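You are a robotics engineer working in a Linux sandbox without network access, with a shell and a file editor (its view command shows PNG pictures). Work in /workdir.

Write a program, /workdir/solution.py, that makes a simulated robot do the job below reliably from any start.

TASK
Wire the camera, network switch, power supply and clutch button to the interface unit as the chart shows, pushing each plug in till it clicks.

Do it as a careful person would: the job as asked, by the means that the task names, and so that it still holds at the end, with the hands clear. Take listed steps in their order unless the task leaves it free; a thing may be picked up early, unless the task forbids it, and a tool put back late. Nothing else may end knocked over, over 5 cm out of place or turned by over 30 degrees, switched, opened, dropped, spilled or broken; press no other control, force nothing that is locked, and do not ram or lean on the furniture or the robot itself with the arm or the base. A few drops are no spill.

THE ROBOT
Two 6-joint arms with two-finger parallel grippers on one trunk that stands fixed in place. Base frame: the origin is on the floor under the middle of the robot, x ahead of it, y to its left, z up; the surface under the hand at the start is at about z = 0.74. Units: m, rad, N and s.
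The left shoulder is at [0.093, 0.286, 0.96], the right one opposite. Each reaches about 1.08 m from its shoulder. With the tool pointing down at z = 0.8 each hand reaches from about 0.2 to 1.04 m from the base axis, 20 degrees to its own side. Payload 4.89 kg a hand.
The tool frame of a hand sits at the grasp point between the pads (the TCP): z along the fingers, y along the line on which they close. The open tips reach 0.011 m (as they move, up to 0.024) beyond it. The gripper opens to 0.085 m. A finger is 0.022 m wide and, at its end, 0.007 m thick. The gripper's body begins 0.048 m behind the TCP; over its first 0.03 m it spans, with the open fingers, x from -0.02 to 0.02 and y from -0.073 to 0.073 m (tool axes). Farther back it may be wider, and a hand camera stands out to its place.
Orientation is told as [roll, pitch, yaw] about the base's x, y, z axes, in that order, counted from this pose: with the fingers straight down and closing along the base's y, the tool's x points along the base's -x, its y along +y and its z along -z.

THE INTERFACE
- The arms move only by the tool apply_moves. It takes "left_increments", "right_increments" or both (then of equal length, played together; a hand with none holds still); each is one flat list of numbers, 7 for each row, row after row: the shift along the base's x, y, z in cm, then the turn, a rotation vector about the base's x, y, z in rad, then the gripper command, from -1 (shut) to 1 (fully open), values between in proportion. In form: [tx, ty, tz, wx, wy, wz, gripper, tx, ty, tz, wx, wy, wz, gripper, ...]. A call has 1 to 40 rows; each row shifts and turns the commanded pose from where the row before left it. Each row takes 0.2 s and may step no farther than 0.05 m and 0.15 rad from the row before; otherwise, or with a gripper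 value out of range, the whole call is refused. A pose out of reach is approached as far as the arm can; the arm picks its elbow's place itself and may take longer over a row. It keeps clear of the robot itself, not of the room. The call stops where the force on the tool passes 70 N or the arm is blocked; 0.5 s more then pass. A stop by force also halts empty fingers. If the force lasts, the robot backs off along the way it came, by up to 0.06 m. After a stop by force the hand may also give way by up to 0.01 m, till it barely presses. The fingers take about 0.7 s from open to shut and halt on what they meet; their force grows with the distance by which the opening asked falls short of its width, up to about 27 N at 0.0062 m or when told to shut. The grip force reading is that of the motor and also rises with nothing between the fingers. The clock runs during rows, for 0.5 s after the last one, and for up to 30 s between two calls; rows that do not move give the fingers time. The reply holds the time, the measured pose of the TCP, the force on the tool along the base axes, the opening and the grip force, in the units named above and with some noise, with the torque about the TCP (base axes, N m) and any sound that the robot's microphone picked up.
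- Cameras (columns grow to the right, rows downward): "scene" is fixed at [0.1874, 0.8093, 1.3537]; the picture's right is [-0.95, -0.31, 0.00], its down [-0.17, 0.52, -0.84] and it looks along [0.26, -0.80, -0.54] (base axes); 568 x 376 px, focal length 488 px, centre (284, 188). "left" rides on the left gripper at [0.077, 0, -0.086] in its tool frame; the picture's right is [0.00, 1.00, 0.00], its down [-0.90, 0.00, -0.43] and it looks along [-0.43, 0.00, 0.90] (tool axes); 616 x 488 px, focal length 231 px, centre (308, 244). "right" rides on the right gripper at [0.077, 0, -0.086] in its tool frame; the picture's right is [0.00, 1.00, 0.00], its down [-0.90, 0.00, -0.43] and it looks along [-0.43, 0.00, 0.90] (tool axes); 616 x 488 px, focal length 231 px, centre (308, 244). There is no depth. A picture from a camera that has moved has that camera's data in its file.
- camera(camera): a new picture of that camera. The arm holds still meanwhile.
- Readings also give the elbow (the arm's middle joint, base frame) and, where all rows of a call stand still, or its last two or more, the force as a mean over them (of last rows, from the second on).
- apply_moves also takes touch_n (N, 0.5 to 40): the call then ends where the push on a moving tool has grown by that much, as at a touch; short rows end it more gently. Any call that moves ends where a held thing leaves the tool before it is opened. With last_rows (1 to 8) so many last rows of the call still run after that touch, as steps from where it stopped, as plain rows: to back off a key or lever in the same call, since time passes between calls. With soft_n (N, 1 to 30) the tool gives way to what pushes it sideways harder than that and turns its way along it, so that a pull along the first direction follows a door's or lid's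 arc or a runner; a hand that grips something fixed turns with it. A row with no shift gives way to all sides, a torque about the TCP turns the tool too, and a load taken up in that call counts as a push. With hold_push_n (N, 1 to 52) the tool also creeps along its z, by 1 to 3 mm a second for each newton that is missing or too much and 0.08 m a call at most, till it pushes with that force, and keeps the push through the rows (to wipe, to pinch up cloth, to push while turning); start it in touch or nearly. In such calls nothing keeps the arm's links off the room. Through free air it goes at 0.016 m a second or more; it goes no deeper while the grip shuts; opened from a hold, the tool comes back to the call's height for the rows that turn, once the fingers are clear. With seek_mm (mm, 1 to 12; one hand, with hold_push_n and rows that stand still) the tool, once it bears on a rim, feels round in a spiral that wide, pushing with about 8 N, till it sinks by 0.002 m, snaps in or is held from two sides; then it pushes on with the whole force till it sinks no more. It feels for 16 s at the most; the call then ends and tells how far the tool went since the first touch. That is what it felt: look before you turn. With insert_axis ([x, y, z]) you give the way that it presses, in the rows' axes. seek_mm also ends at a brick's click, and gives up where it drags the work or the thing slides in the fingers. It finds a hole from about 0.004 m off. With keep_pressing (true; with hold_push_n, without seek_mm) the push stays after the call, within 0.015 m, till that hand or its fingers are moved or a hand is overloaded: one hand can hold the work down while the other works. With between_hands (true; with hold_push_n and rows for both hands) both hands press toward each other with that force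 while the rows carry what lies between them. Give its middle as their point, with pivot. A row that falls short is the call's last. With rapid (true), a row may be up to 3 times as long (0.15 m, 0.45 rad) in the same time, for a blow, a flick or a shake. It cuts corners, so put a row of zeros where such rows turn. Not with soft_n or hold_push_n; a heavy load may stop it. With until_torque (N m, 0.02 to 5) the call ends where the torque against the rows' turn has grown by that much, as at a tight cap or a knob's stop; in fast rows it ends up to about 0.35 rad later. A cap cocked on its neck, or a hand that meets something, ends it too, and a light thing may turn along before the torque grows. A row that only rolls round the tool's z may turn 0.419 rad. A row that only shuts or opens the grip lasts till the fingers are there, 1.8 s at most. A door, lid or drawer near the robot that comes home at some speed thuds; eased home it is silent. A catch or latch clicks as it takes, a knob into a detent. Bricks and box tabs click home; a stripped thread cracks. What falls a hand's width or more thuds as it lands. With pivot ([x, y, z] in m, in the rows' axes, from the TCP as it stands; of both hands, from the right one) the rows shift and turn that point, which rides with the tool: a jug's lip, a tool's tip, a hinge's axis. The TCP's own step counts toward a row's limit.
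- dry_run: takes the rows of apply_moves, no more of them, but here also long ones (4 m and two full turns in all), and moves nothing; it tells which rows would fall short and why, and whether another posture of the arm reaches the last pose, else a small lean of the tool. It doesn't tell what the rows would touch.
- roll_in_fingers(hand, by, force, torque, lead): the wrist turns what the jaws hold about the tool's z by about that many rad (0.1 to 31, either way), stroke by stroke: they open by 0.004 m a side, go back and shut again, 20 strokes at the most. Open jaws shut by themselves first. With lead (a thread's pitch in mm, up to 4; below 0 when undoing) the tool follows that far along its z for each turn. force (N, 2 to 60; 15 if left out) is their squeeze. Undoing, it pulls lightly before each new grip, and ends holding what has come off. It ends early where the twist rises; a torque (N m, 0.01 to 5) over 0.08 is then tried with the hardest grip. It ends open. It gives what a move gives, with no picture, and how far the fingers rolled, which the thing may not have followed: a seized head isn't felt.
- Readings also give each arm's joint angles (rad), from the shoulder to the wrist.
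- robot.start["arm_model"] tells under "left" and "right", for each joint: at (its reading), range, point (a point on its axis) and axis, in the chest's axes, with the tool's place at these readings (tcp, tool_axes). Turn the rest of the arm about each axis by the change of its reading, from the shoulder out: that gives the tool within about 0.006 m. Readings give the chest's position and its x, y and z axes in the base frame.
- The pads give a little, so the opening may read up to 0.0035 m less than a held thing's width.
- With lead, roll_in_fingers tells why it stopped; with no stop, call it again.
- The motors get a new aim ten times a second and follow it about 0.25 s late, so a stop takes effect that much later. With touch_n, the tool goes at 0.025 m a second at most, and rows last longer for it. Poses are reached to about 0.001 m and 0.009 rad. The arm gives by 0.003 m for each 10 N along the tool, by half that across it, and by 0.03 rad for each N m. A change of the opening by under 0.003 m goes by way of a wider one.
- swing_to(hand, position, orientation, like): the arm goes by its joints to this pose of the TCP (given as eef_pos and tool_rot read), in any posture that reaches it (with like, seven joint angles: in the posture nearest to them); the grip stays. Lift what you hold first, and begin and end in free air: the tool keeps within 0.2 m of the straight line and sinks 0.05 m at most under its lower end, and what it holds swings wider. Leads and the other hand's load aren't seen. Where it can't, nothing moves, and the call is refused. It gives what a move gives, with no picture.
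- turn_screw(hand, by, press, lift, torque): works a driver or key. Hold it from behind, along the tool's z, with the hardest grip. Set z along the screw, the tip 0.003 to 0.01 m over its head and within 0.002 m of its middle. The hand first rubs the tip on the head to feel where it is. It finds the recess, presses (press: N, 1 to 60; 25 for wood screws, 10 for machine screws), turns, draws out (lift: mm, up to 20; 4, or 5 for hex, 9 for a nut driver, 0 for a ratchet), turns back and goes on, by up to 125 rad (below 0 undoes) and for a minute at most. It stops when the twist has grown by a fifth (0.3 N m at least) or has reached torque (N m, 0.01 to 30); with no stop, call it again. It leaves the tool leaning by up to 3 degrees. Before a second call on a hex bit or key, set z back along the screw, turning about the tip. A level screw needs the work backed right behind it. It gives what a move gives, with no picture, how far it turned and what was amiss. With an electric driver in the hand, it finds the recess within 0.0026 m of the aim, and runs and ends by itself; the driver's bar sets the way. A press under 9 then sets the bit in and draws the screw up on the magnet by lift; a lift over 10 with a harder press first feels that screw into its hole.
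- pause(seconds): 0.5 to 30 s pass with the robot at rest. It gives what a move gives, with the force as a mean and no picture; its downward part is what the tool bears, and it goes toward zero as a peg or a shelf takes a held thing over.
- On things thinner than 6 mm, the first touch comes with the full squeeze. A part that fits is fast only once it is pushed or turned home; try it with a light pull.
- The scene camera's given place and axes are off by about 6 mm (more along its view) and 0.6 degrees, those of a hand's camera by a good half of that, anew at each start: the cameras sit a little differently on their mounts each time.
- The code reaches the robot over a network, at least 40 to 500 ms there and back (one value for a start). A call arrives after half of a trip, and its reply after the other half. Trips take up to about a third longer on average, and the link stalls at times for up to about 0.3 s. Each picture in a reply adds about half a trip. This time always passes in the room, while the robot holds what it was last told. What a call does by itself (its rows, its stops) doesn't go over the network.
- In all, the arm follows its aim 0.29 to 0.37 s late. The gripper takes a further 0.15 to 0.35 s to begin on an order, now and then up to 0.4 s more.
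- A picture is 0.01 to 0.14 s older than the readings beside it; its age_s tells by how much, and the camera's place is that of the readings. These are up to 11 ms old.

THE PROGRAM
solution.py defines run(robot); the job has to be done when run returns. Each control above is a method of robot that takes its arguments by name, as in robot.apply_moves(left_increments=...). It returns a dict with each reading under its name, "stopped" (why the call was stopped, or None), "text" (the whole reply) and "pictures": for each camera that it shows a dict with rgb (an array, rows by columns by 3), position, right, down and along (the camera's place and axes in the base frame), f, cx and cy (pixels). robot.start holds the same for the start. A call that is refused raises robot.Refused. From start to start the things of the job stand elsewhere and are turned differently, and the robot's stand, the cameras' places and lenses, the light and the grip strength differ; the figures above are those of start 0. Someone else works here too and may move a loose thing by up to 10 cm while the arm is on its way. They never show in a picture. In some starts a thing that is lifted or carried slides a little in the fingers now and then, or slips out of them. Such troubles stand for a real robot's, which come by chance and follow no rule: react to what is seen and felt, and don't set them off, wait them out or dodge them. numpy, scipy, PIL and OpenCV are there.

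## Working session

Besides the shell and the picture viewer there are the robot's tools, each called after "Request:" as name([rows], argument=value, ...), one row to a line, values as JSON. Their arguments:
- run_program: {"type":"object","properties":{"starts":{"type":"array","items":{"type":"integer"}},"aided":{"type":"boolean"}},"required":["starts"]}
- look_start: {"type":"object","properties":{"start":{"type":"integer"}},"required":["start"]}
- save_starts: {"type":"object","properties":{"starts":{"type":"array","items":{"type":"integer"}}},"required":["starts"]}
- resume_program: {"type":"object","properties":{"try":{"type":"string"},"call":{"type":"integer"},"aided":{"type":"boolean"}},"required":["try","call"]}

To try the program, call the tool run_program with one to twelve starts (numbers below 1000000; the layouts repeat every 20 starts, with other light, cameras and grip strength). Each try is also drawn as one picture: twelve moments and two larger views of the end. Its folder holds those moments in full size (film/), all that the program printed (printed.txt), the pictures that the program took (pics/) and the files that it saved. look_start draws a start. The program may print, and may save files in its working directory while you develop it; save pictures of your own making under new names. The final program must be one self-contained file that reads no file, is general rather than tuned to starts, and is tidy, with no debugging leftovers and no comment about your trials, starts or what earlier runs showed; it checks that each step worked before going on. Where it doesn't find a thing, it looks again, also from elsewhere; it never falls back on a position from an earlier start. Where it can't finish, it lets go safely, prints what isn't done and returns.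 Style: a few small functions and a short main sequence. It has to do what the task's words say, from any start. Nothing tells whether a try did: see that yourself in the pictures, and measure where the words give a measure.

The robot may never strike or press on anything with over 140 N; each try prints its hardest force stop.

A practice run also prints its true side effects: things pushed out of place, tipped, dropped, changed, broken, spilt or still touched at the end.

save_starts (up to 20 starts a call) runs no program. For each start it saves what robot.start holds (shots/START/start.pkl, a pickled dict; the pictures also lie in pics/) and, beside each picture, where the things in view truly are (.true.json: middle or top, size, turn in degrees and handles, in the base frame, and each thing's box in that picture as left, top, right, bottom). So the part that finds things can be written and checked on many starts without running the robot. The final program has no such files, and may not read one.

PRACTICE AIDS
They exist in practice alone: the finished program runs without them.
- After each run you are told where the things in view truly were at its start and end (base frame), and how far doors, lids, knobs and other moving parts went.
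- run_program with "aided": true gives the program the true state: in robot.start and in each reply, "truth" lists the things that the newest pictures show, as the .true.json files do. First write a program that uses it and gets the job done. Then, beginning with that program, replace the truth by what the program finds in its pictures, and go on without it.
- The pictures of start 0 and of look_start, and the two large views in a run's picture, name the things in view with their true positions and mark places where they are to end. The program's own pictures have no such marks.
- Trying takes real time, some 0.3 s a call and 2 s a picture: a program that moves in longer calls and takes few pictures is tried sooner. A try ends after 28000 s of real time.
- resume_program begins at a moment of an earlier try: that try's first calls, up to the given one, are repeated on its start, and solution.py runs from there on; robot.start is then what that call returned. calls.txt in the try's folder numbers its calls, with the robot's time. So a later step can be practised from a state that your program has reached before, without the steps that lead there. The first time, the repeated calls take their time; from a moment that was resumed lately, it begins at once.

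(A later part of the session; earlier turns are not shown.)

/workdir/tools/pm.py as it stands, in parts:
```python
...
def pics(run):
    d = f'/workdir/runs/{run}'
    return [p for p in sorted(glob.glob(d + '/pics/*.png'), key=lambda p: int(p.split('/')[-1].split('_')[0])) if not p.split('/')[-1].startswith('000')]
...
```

View /workdir/v/a.png

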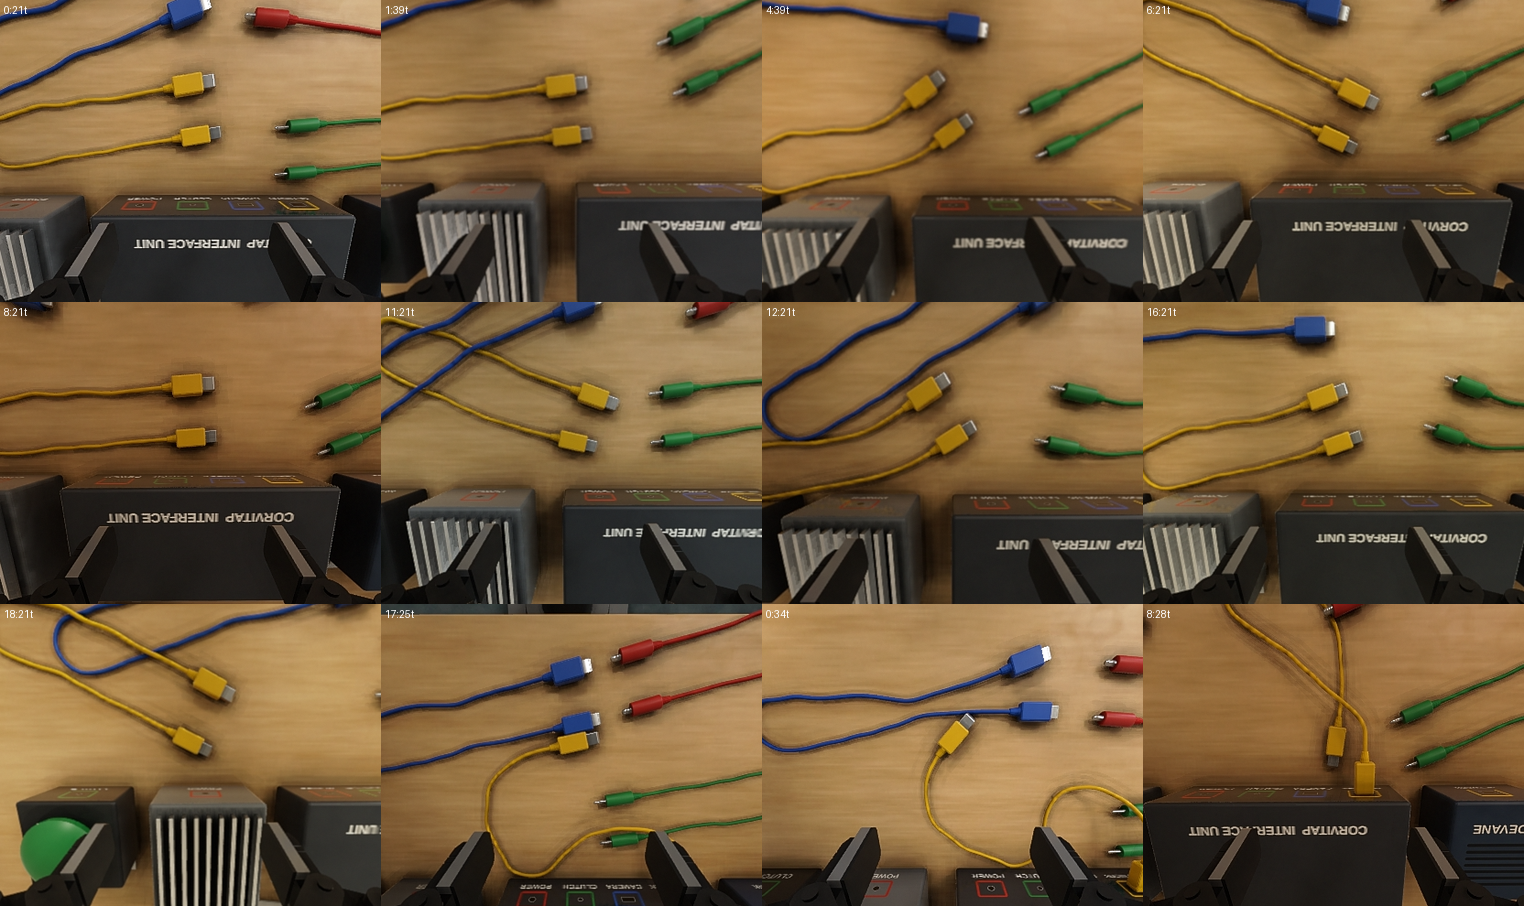

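```bash
cd /workdir && for d in runs/017_start*; do awk -v d=${d##*start} '/\?fit/{f=$2" "$0; sub(/.*yaw [-0-9]+ pitch/,"pitch",f); c=$2} /^slip/{printf "\n%s %s %s | slip %.4f", d, c, f, $2} /^depth/{printf " [%s%s]", ($2=="tilted"?"t"$3:""), ($0 ~ /snap/ ? "ok":"x")}' $d/log.txt; done | sed -e 's/  */ /g' | grep -E "green|red" | cut -c1-190
```

```text
0 red pitch 0.8 m 0.92 ERR [ 1. 0.2 -0.7] yaw -179 true tilt 90 z [0.781, 0.798] | slip 0.0021 [ok]
0 red pitch -0.5 m 0.94 ERR [ 0.7 0.2 -0.5] yaw 180 true tilt 90 z [0.785, 0.801] | slip 0.0018 [ok]
0 green pitch -0.0 m 0.92 ERR [ 0.7 0.8 -0. ] yaw 1 true tilt 91 z [0.782, 0.798] | slip 0.0009 [ok]
0 green pitch 1.1 m 0.90 ERR [ 0.9 0.5 -0.5] yaw 0 true tilt 90 z [0.784, 0.799] | slip 0.0009 [ok]
1 red pitch -3.2 m 0.94 ERR [ 0.4 0.6 -0.3] yaw 0 true tilt 90 z [0.784, 0.799] | slip 0.0017 [ok]
1 red pitch -1.8 m 0.93 ERR [ 0.7 -0.5 -1.1] yaw -0 true tilt 90 z [0.782, 0.799] | slip 0.0024 [ok]
1 green pitch -4.7 m 0.90 ERR [0.5 0.4 0.1] yaw 1 true tilt 85 z [0.782, 0.802] | slip 0.0017 [x] [t0.1ok]
1 green pitch -0.0 m 0.91 ERR [-0.4 -0.2 0.2] yaw -1 true tilt 90 z [0.782, 0.8] | slip 0.0010 [ok]
11 red pitch -0.4 m 0.92 ERR [ 2.1 -0.3 -0.7] yaw -0 true tilt 90 z [0.783, 0.798] | slip 0.0020 [ok]
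11 red pitch -2.1 m 0.94 ERR [ 1.8 0.2 -1.3] yaw -1 true tilt 90 z [0.782, 0.797] | slip 0.0020 [ok]
11 green pitch -12.1 m 0.91 ERR [ 2.9 0.1 -2. ] yaw 2 true tilt 73 z [0.778, 0.808] | slip 0.0044
11 green pitch -14.4 m 0.91 ERR [ 2.6 0.6 -2. ] yaw -1 true tilt 71 z [0.779, 0.809] | slip 0.0052
11 green pitch -15.7 m 0.90 ERR [ 1.9 0.2 -1.3] yaw -2 true tilt 69 z [0.777, 0.811] | slip 0.0050
11 green pitch -13.7 m 0.88 ERR [ 2.2 0.1 -2. ] yaw -4 true tilt 70 z [0.777, 0.811] | slip 0.0047
11 green pitch -15.1 m 0.89 ERR [ 2.1 0.1 -1.1] yaw -4 true tilt 69 z [0.776, 0.811] | slip 0.0048
11 green pitch -15.8 m 0.89 ERR [ 2.5 -0.3 -1.9] yaw -3 true tilt 69 z [0.777, 0.811] | slip 0.0051
12 red pitch -2.8 m 0.94 ERR [ 1.5 -0.4 -0.8] yaw 0 true tilt 90 z [0.783, 0.799] | slip 0.0021 [ok]
12 red pitch -0.5 m 0.94 ERR [ 0.3 -0.6 0.2] yaw -0 true tilt 92 z [0.78, 0.798] | slip 0.0018 [ok]
12 green pitch -6.1 m 0.91 ERR [ 1.4 -1.1 0.2] yaw 0 true tilt 82 z [0.781, 0.803] | slip 0.0020 [x] [t0.1x] [t0.1ok]
12 green pitch -0.1 m 0.93 ERR [ 0.3 -0.6 0.6] yaw 0 true tilt 90 z [0.783, 0.797] | slip 0.0011 [ok]
16 red pitch -2.2 m 0.94 ERR [ 0.8 0.6 -0.1] yaw -180 true tilt 90 z [0.782, 0.799] | slip 0.0012 [ok]
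16 red pitch -1.8 m 0.93 ERR [ 0.4 -0.2 -1.2] yaw -180 true tilt 90 z [0.78, 0.799] | slip 0.0017 [ok]
16 green pitch 0.0 m 0.92 ERR [ 0. 0.2 -0.6] yaw 1 true tilt 89 z [0.784, 0.799] | slip 0.0005 [ok]
16 green pitch -0.6 m 0.90 ERR [ 0.2 -0.1 0. ] yaw 0 true tilt 90 z [0.781, 0.798] | slip 0.0005 [ok]
17 red pitch -3.5 m 0.92 ERR [ 1.3 -0.1 -1.8] yaw -0 true tilt 87 z [0.782, 0.8] | slip 0.0034 [ok]
17 red pitch 0.2 m 0.92 ERR [ 1.5 -0.2 -1.1] yaw -1 true tilt 91 z [0.782, 0.8] | slip 0.0022 [ok]
17 green pitch -3.3 m 0.93 ERR [ 0.9 -0.7 -1.1] yaw 1 true tilt 85 z [0.781, 0.8] | slip 0.0025 [x] [t0.1x] [t0.1ok]
17 green pitch 2.3 m 0.91 ERR [ 0.7 -0.2 -0.3] yaw 0 true tilt 90 z [0.783, 0.8] | slip 0.0016 [ok]
18 red pitch 0.2 m 0.93 ERR [ 1.4 -0.2 -0.7] yaw -0 true tilt 92 z [0.781, 0.798] | slip 0.0021 [ok]
18 red pitch -1.7 m 0.92 ERR [ 1.4 -0.1 -1.1] yaw -0 true tilt 90 z [0.782, 0.799] | slip 0.0026 [ok]
18 green pitch -3.9 m 0.91 ERR [ 0.3 0.4 -0.3] yaw -1 true tilt 85 z [0.781, 0.799] | slip 0.0013 [x] [t0.1ok]
18 green pitch 1.2 m 0.91 ERR [-0.1 -0.6 -0.1] yaw -1 true tilt 91 z [0.78, 0.8] | slip 0.0014 [ok]
3 red pitch -2.0 m 0.93 ERR [ 0.9 0. -0.5] yaw 1 true tilt 90 z [0.782, 0.798] | slip 0.0017 [ok]
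3 red pitch -1.9 m 0.94 ERR [ 1.5 -0.8 -0.1] yaw 0 true tilt 90 z [0.781, 0.799] | slip 0.0019 [ok]
3 green pitch -8.1 m 0.91 ERR [ 1. -0.5 -0.8] yaw 1 true tilt 79 z [0.78, 0.804] | slip 0.0030 [x] [t0.1x] [t0.1ok]
3 green pitch 0.6 m 0.92 ERR [-0.2 -1. 0.5] yaw -1 true tilt 91 z [0.783, 0.799] | slip 0.0015 [ok]
4 red pitch -3.7 m 0.94 ERR [ 0.9 0.4 -0.3] yaw 0 true tilt 89 z [0.783, 0.798] | slip 0.0021 [ok]
4 green pitch -1.6 m 0.88 ERR [0.1 0.2 1.3] yaw 0 true tilt 88 z [0.781, 0.797] | slip 0.0008 [ok]
4 green pitch 0.2 m 0.90 ERR [-0.2 0.8 1.4] yaw -0 true tilt 90 z [0.782, 0.798] | slip 0.0011 [ok]
6 red pitch -1.1 m 0.91 ERR [ 1. 0.2 -1.2] yaw -179 true tilt 90 z [0.783, 0.798] | slip 0.0015 [ok]
6 red pitch 1.5 m 0.93 ERR [ 1.2 -0.3 -0.6] yaw 180 true tilt 94 z [0.78, 0.801] | slip 0.0013 [ok]
6 green pitch -1.0 m 0.92 ERR [ 0.7 -0.5 -0.5] yaw 1 true tilt 87 z [0.782, 0.8] | slip 0.0007 [x] [t0.1ok]
6 green pitch -0.1 m 0.91 ERR [-0.3 -0.3 0.9] yaw -0 true tilt 91 z [0.781, 0.798] | slip 0.0011 [ok]
7 red pitch -0.2 m 0.93 ERR [ 0.9 -0.1 -1.3] yaw -179 true tilt 90 z [0.783, 0.797] | slip 0.0017 [ok]
7 red pitch -1.2 m 0.94 ERR [ 1.4 -0.1 -1. ] yaw -180 true tilt 90 z [0.78, 0.798] | slip 0.0022 [ok]
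7 green pitch -4.0 m 0.90 ERR [ 0.8 -0.4 -0.7] yaw -1 true tilt 84 z [0.781, 0.802] | slip 0.0016 [x] [t0.1x] [t0.1ok]
7 green pitch 0.7 m 0.88 ERR [-0.3 0.3 0.8] yaw 1 true tilt 90 z [0.78, 0.798] | slip 0.0014 [ok]
8 red pitch -1.9 m 0.94 ERR [ 1.3 -0.2 -1.5] yaw 180 true tilt 90 z [0.781, 0.799] | slip 0.0022 [ok]
8 red pitch -2.1 m 0.93 ERR [ 1.2 -0. -0.7] yaw 180 true tilt 90 z [0.783, 0.799] | slip 0.0018 [ok]
8 green pitch -7.5 m 0.90 ERR [ 1.3 -0.9 -1.4] yaw 2 true tilt 79 z [0.779, 0.804] | slip 0.0036 [x] [t0.1x] [t0.1x] [t-0.3x]
8 green pitch -9.1 m 0.90 ERR [ 1.3 -1. -1.3] yaw 3 true tilt 78 z [0.78, 0.807] | slip 0.0040 [x] [t0.1x] [t0.1ok]
8 green pitch -0.4 m 0.92 ERR [ 0.7 -0.8 -0.4] yaw -0 true tilt 89 z [0.785, 0.803] | slip 0.0006 [ok]
```

```bash
cd /workdir && ls exp v runs | head -80; ls runs/001*/pics | head -30
```

```text
exp:
r0.py
reach.py

runs:
002_start13
003_start0
004_start0
005_start0
006_start0
007_start0
008_start0
009_start0
010_start0
011_start1
012_start0
012_start1
012_start4
013_start0
014_start0
014_start2
014_start5
015_start12
015_start2
015_start5
015_start7
016_start7
017_start0
017_start1
017_start11
017_start12
017_start16
017_start17
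017_start18
017_start3
017_start4
017_start6
017_start7
017_start8

v:
a.png
b.png
c.png
ortho.pngls: cannot access 'runs/001*/pics': No such file or directory
```

View /workdir/start0/pics/000_right.png

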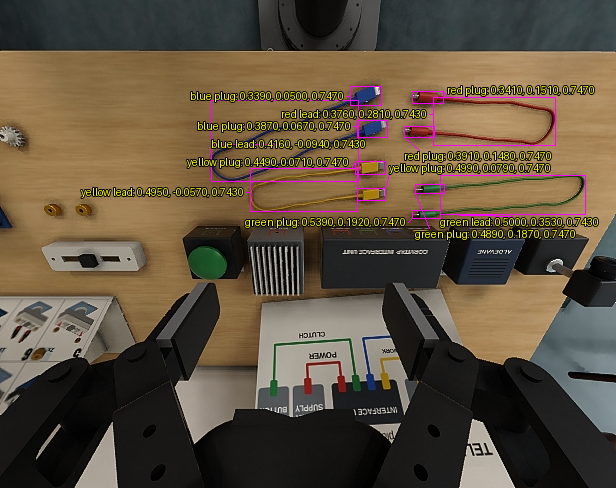

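```bash
cd /workdir && python3 - <<'E'
from PIL import Image
from tools.pm import pics
P=pics('017_start3')
ims=[Image.open(P[i]).convert('RGB').rotate(180).resize((924,732),Image.LANCZOS) for i in (0,)]
ims.append(Image.open('runs/017_start3/pics/000_left.png').convert('RGB').rotate(180).resize((924,732),Image.LANCZOS) if __import__('os').path.exists('runs/017_start3/pics/000_left.png') else ims[0])
o=Image.new('RGB',(1848,732)); [o.paste(im,(924*k,0)) for k,im in enumerate(ims)]; o.save('v/a.png')
E
```

```text
(no output)
```

View /workdir/v/a.png

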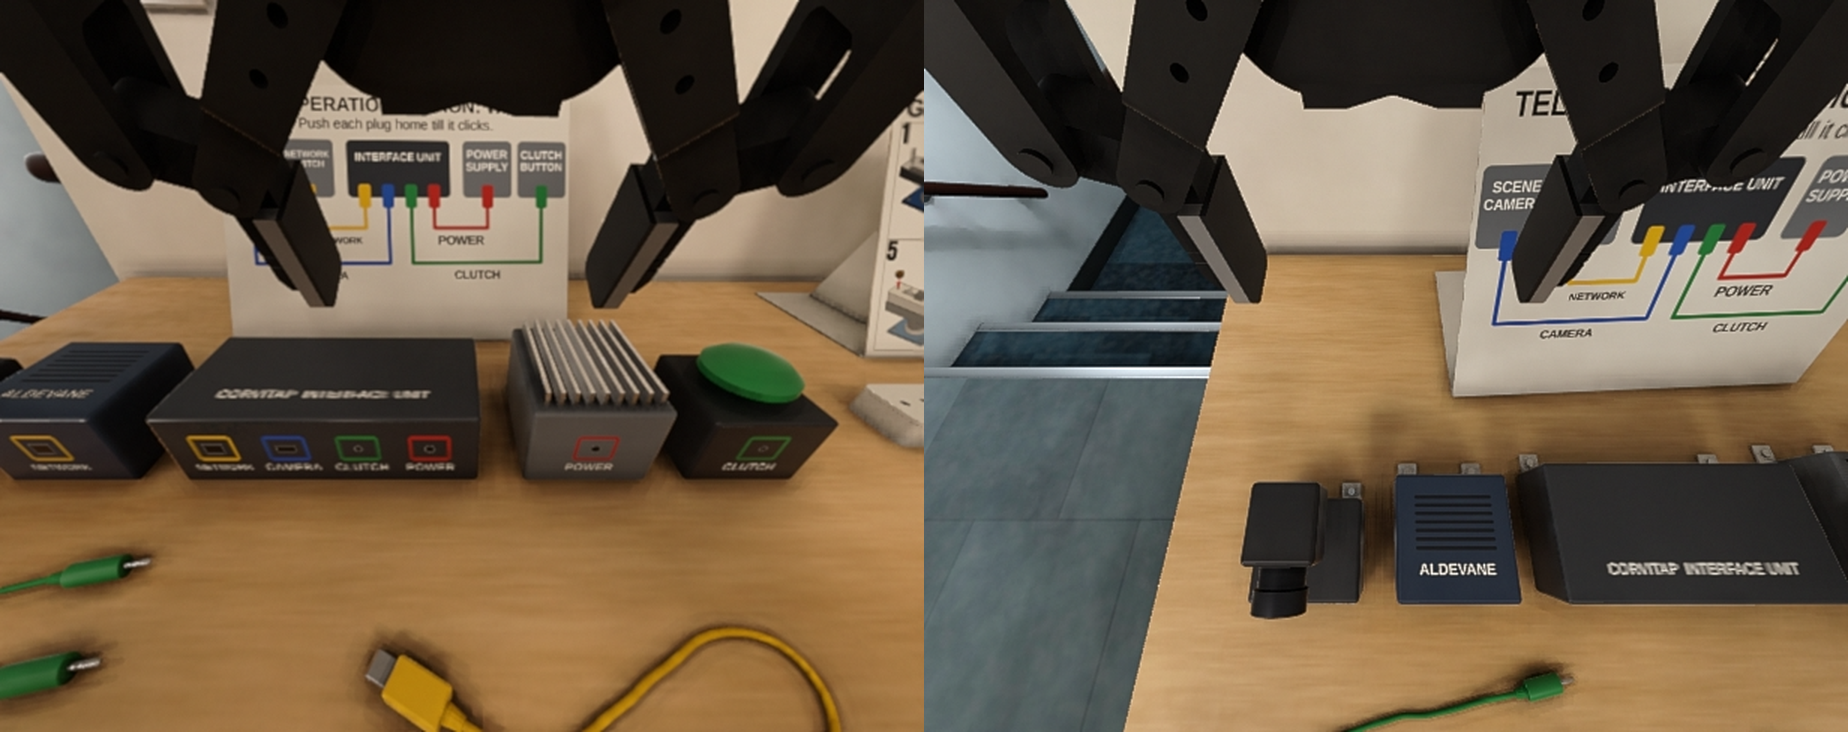

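```bash
cd /workdir && for s in 6 18 11 4 0 17; do echo "== $s"; grep -B9 -E "^-- moved False" runs/017_start$s/log.txt | grep -vE "PIC|\?|dry" | sed -e 's/  */ /g' | cut -c1-210 | grep -E "drag|touch_n|moved|op 0.00" ; done | head -70
```

```text
== 6
-- drag right [ 0.4783 -0.2991 0.743 ] [ 0.987 0. -0.5 ] 2 0 
#70 t158/271 r n6 [0.4682, -0.2914, 0.768] [-0.497, 0.002, 0.988] F [-0.4, -0.2, 1.2] op 0.0187 {'touch_n': 4}
-- moved False
-- drag left [0.2513 0.1097 0.743 ] [-0.9952 0. 0. ] 2 0 
#179 t348/552 l n6 [0.2515, 0.1101, 0.7642] [0.0, 0.0, -0.99] F [0.0, -0.9, 1.3] op 0.0184 {'touch_n': 4} stopped in row 6 (left hand): the force on the tool changed by as much as was asked; the commanded pose 
#180 t350/557 l n2 [0.2515, 0.11, 0.7641] [0.0, 0.0, -0.99] F [0.08, 0.06, 0.19] op 0.0035 
#181 t351/560 l n2 [0.2505, 0.1091, 0.7814] [0.0, 0.0, -0.99] F [0.2, 0.0, -0.3] op 0.0035 
#182 t357/579 l n25 [0.3098, 0.192, 0.7679] [0.002, -0.004, -1.489] F [-0.3, -0.2, 1.1] op 0.0035 {'touch_n': 4} stopped in row 25 (left hand): the force on the tool changed by as much as was asked; the command
-- moved False
== 18
-- drag right [ 0.5 -0.2449 0.743 ] [1.1082 0.35 0. ] 2 0 
#53 t126/203 r n6 [0.496, -0.2519, 0.7668] [0.0, -0.351, 1.105] F [0.0, -0.2, -0.5] op 0.0188 {'touch_n': 4} stopped in row 6 (right hand): the force on the tool changed by as much as was asked; the commanded p
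#54 t128/206 r n2 [0.4962, -0.252, 0.7672] [0.0, -0.353, 1.105] F [-0.04, 0.2, 0.95] op 0.0035 
#55 t129/210 r n2 [0.4967, -0.2514, 0.7848] [0.0, -0.351, 1.107] F [0.0, -0.5, -0.4] op 0.0032 
#56 t136/227 r n27 [0.4437, -0.2583, 0.768] [0.002, -0.353, 0.548] F [0.9, 0.8, 0.9] op 0.0032 {'touch_n': 4} stopped in row 27 (right hand): the force on the tool changed by as much as was asked; the commanded
-- moved False
== 11
-- drag left [0.505 0.1815 0.743 ] [-1.053 0. 0. ] 2 0 
#262 t574/933 l n6 [0.5058, 0.181, 0.7642] [0.002, 0.002, -1.052] F [0.0, -0.1, 0.4] op 0.0186 {'touch_n': 4} stopped in row 6 (left hand): the force on the tool changed by as much as was asked; the commanded p
#263 t575/937 l n2 [0.5057, 0.1809, 0.7642] [0.002, 0.002, -1.052] F [0.03, -0.14, 0.23] op 0.0025 
#264 t576/940 l n2 [0.5053, 0.1814, 0.7824] [0.002, 0.002, -1.052] F [0.1, -0.9, -0.2] op 0.0025 
#265 t581/951 l n19 [0.4378, 0.2028, 0.7679] [0.002, -0.006, -1.136] F [0.0, -0.3, 2.1] op 0.0025 {'touch_n': 4} stopped in row 19 (left hand): the force on the tool changed by as much as was asked; the command
-- moved False
== 4
-- drag left [0.4173 0.0652 0.743 ] [1.5336 0. 0. ] 2 0 
#298 t621/903 l n6 [0.4177, 0.065, 0.7643] [-0.002, -0.004, 1.536] F [0.6, -0.6, 0.4] op 0.0183 {'touch_n': 4} stopped in row 6 (left hand): the force on the tool changed by as much as was asked; the commanded 
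#299 t623/906 l n2 [0.4177, 0.065, 0.7643] [-0.002, -0.004, 1.536] F [0.2, -0.06, 0.26] op 0.0035 
#300 t624/910 l n2 [0.4178, 0.0648, 0.7821] [-0.002, -0.004, 1.536] F [0.5, -0.5, 0.0] op 0.0035 
#301 t628/923 l n15 [0.3758, 0.0913, 0.768] [0.002, 0.002, 1.6] F [-0.9, 0.3, 0.4] op 0.0035 {'touch_n': 4} stopped in row 15 (left hand): the force on the tool changed by as much as was asked; the commanded po
-- moved False
-- drag right [ 0.324 -0.1093 0.743 ] [-1.5 0. 0. ] 3 0 54
#339 t694/1013 r n6 [0.3234, -0.1095, 0.7644] [0.0, 0.0, -1.501] F [-0.2, 0.3, 1.2] op 0.0178 {'touch_n': 4} stopped in row 6 (right hand): the force on the tool changed by as much as was asked; the commanded p
#340 t696/1016 r n2 [0.3233, -0.1095, 0.7645] [0.0, 0.0, -1.501] F [0.07, -0.11, 0.05] op 0.0036 
#341 t697/1020 r n2 [0.3224, -0.109, 0.783] [0.0, 0.0, -1.501] F [-0.9, 0.1, -0.3] op 0.0036 
#342 t706/1045 r n40 [0.3847, -0.1523, 0.9047] [0.0, 0.0, -1.501] F [-0.1, 0.0, 0.1] op 0.0036 {'touch_n': 4}
#343 t714/1067 r n38 [0.3848, -0.0441, 0.7764] [0.0, 0.0, -1.501] F [-0.3, 0.1, 1.2] op 0.0036 {'touch_n': 4} stopped in row 37 (right hand): the force on the tool changed by as much as was asked; the commanded
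-- moved False
-- drag right [ 0.4419 -0.1367 0.743 ] [-0.6477 0. 0. ] 2 0 
#376 t794/1201 r n6 [0.4425, -0.1374, 0.7641] [0.002, 0.002, -0.644] F [-0.4, 0.3, 0.4] op 0.0184 {'touch_n': 4} stopped in row 6 (right hand): the force on the tool changed by as much as was asked; the command
#377 t796/1203 r n2 [0.4425, -0.1374, 0.7642] [0.002, 0.002, -0.644] F [-0.01, -0.02, 0.21] op 0.0038 
#378 t797/1206 r n2 [0.4425, -0.1374, 0.7827] [0.002, 0.002, -0.644] F [0.2, -0.6, -0.6] op 0.0038 
#379 t806/1229 r n40 [0.4027, -0.2244, 0.7817] [0.005, 0.003, -1.623] F [-0.2, 0.7, 0.4] op 0.0038 {'touch_n': 4}
#380 t808/1234 r n5 [0.4017, -0.2271, 0.7672] [0.003, 0.004, -1.649] F [0.3, 0.3, 1.1] op 0.0038 {'touch_n': 4} stopped in row 5 (right hand): the force on the tool changed by as much as was asked; the commande
-- moved False
-- drag right [ 0.4701 -0.1557 0.743 ] [0.6161 0. 0. ] 2 0 
#409 t874/1337 r n6 [0.4695, -0.1544, 0.7642] [0.0, 0.005, 0.614] F [0.4, 0.4, 0.0] op 0.0182 {'touch_n': 4} stopped in row 6 (right hand): the force on the tool changed by as much as was asked; the commanded p
#410 t876/1340 r n2 [0.4695, -0.1544, 0.7642] [0.0, 0.005, 0.614] F [-0.25, -0.2, 0.11] op 0.0074 
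#411 t877/1343 r n2 [0.4691, -0.1543, 0.7831] [0.0, 0.003, 0.614] F [0.1, 0.1, -0.6] op 0.0074 
#412 t885/1360 r n38 [0.4565, -0.0959, 0.7777] [0.0, -0.002, 1.436] F [0.6, 0.3, 0.6] op 0.0074 {'touch_n': 4} stopped in row 37 (right hand): the force on the tool changed by as much as was asked; the commande
-- moved False
== 0
-- drag right [ 0.4515 -0.1236 0.743 ] [-0.636 0. 0. ] 2 0 
#152 t344/483 r n6 [0.4506, -0.122, 0.7643] [0.004, 0.0, -0.633] F [0.3, 0.3, -0.3] op 0.0183 {'touch_n': 4} stopped in row 6 (right hand): the force on the tool changed by as much as was asked; the commanded p
#153 t346/486 r n2 [0.4508, -0.123, 0.7646] [0.004, 0.0, -0.633] F [-0.12, -0.03, 0.26] op 0.0077 
#154 t347/488 r n2 [0.451, -0.124, 0.7833] [0.004, 0.0, -0.633] F [0.2, -0.1, 0.2] op 0.0077 
#155 t352/497 r n31 [0.4717, -0.2293, 0.7828] [0.0, 0.007, -1.147] F [0.1, 2.3, 0.1] op 0.0077 {'touch_n': 4} stopped in row 25 (right hand): the force on the tool changed by as much as was asked; the commanded
-- moved False
== 17
-- drag right [ 0.5407 -0.2273 0.743 ] [0.0091 0. 0. ] 2 0 
#109 t237/385 r n6 [0.5411, -0.2276, 0.7648] [-0.005, 0.005, 0.012] F [0.1, 0.1, -1.1] op 0.0179 {'touch_n': 4}
#110 t238/387 r n2 [0.5412, -0.2276, 0.7648] [-0.005, 0.005, 0.012] F [0.08, 0.09, 0.18] op 0.0072 
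#111 t240/390 r n3 [0.5414, -0.2284, 0.7837] [-0.005, 0.004, 0.012] F [0.0, -0.4, -0.3] op 0.0072 
#112 t248/405 r n40 [0.5454, -0.2849, 0.7857] [0.005, 0.005, -0.841] F [0.9, 1.8, -0.6] op 0.0072 {'touch_n': 4} stopped in row 36 (right hand): the force on the tool changed by as much as was asked; the comman
-- moved False
```

```bash
cd /workdir && for d in runs/017_start*; do awk -v d=${d##*start} '/^-- drag/{g=$0; n=0; on=1} on&&/ n2 .*op 0.0[01]/{ if(n==0){match($0,/op [0-9.]+/); print d, substr($0,RSTART,RLENGTH), substr(g,9,80)}; n++; on=0}' $d/log.txt; done | sed -e 's/  */ /g' | awk '{print $3}' | sort | uniq -c | tr '\n' ';'
```

```text
      1 0.0022;      2 0.0023;      4 0.0024;      2 0.0025;      4 0.0027;      2 0.0028;      3 0.0029;      6 0.003;      6 0.0031;      5 0.0032;      2 0.0033;      3 0.0034;      5 0.0035;      3 0.0036;      1 0.0038;      1 0.0039;      1 0.0063;      1 0.0064;      1 0.0067;      2 0.0068;      2 0.007;      4 0.0071;      2 0.0072;      1 0.0073;      3 0.0074;      2 0.0075;      3 0.0076;      3 0.0077;      2 0.0078;      1 0.0079;      1 0.0175;      1 0.0179;      1 0.018;      1 0.0182;
```

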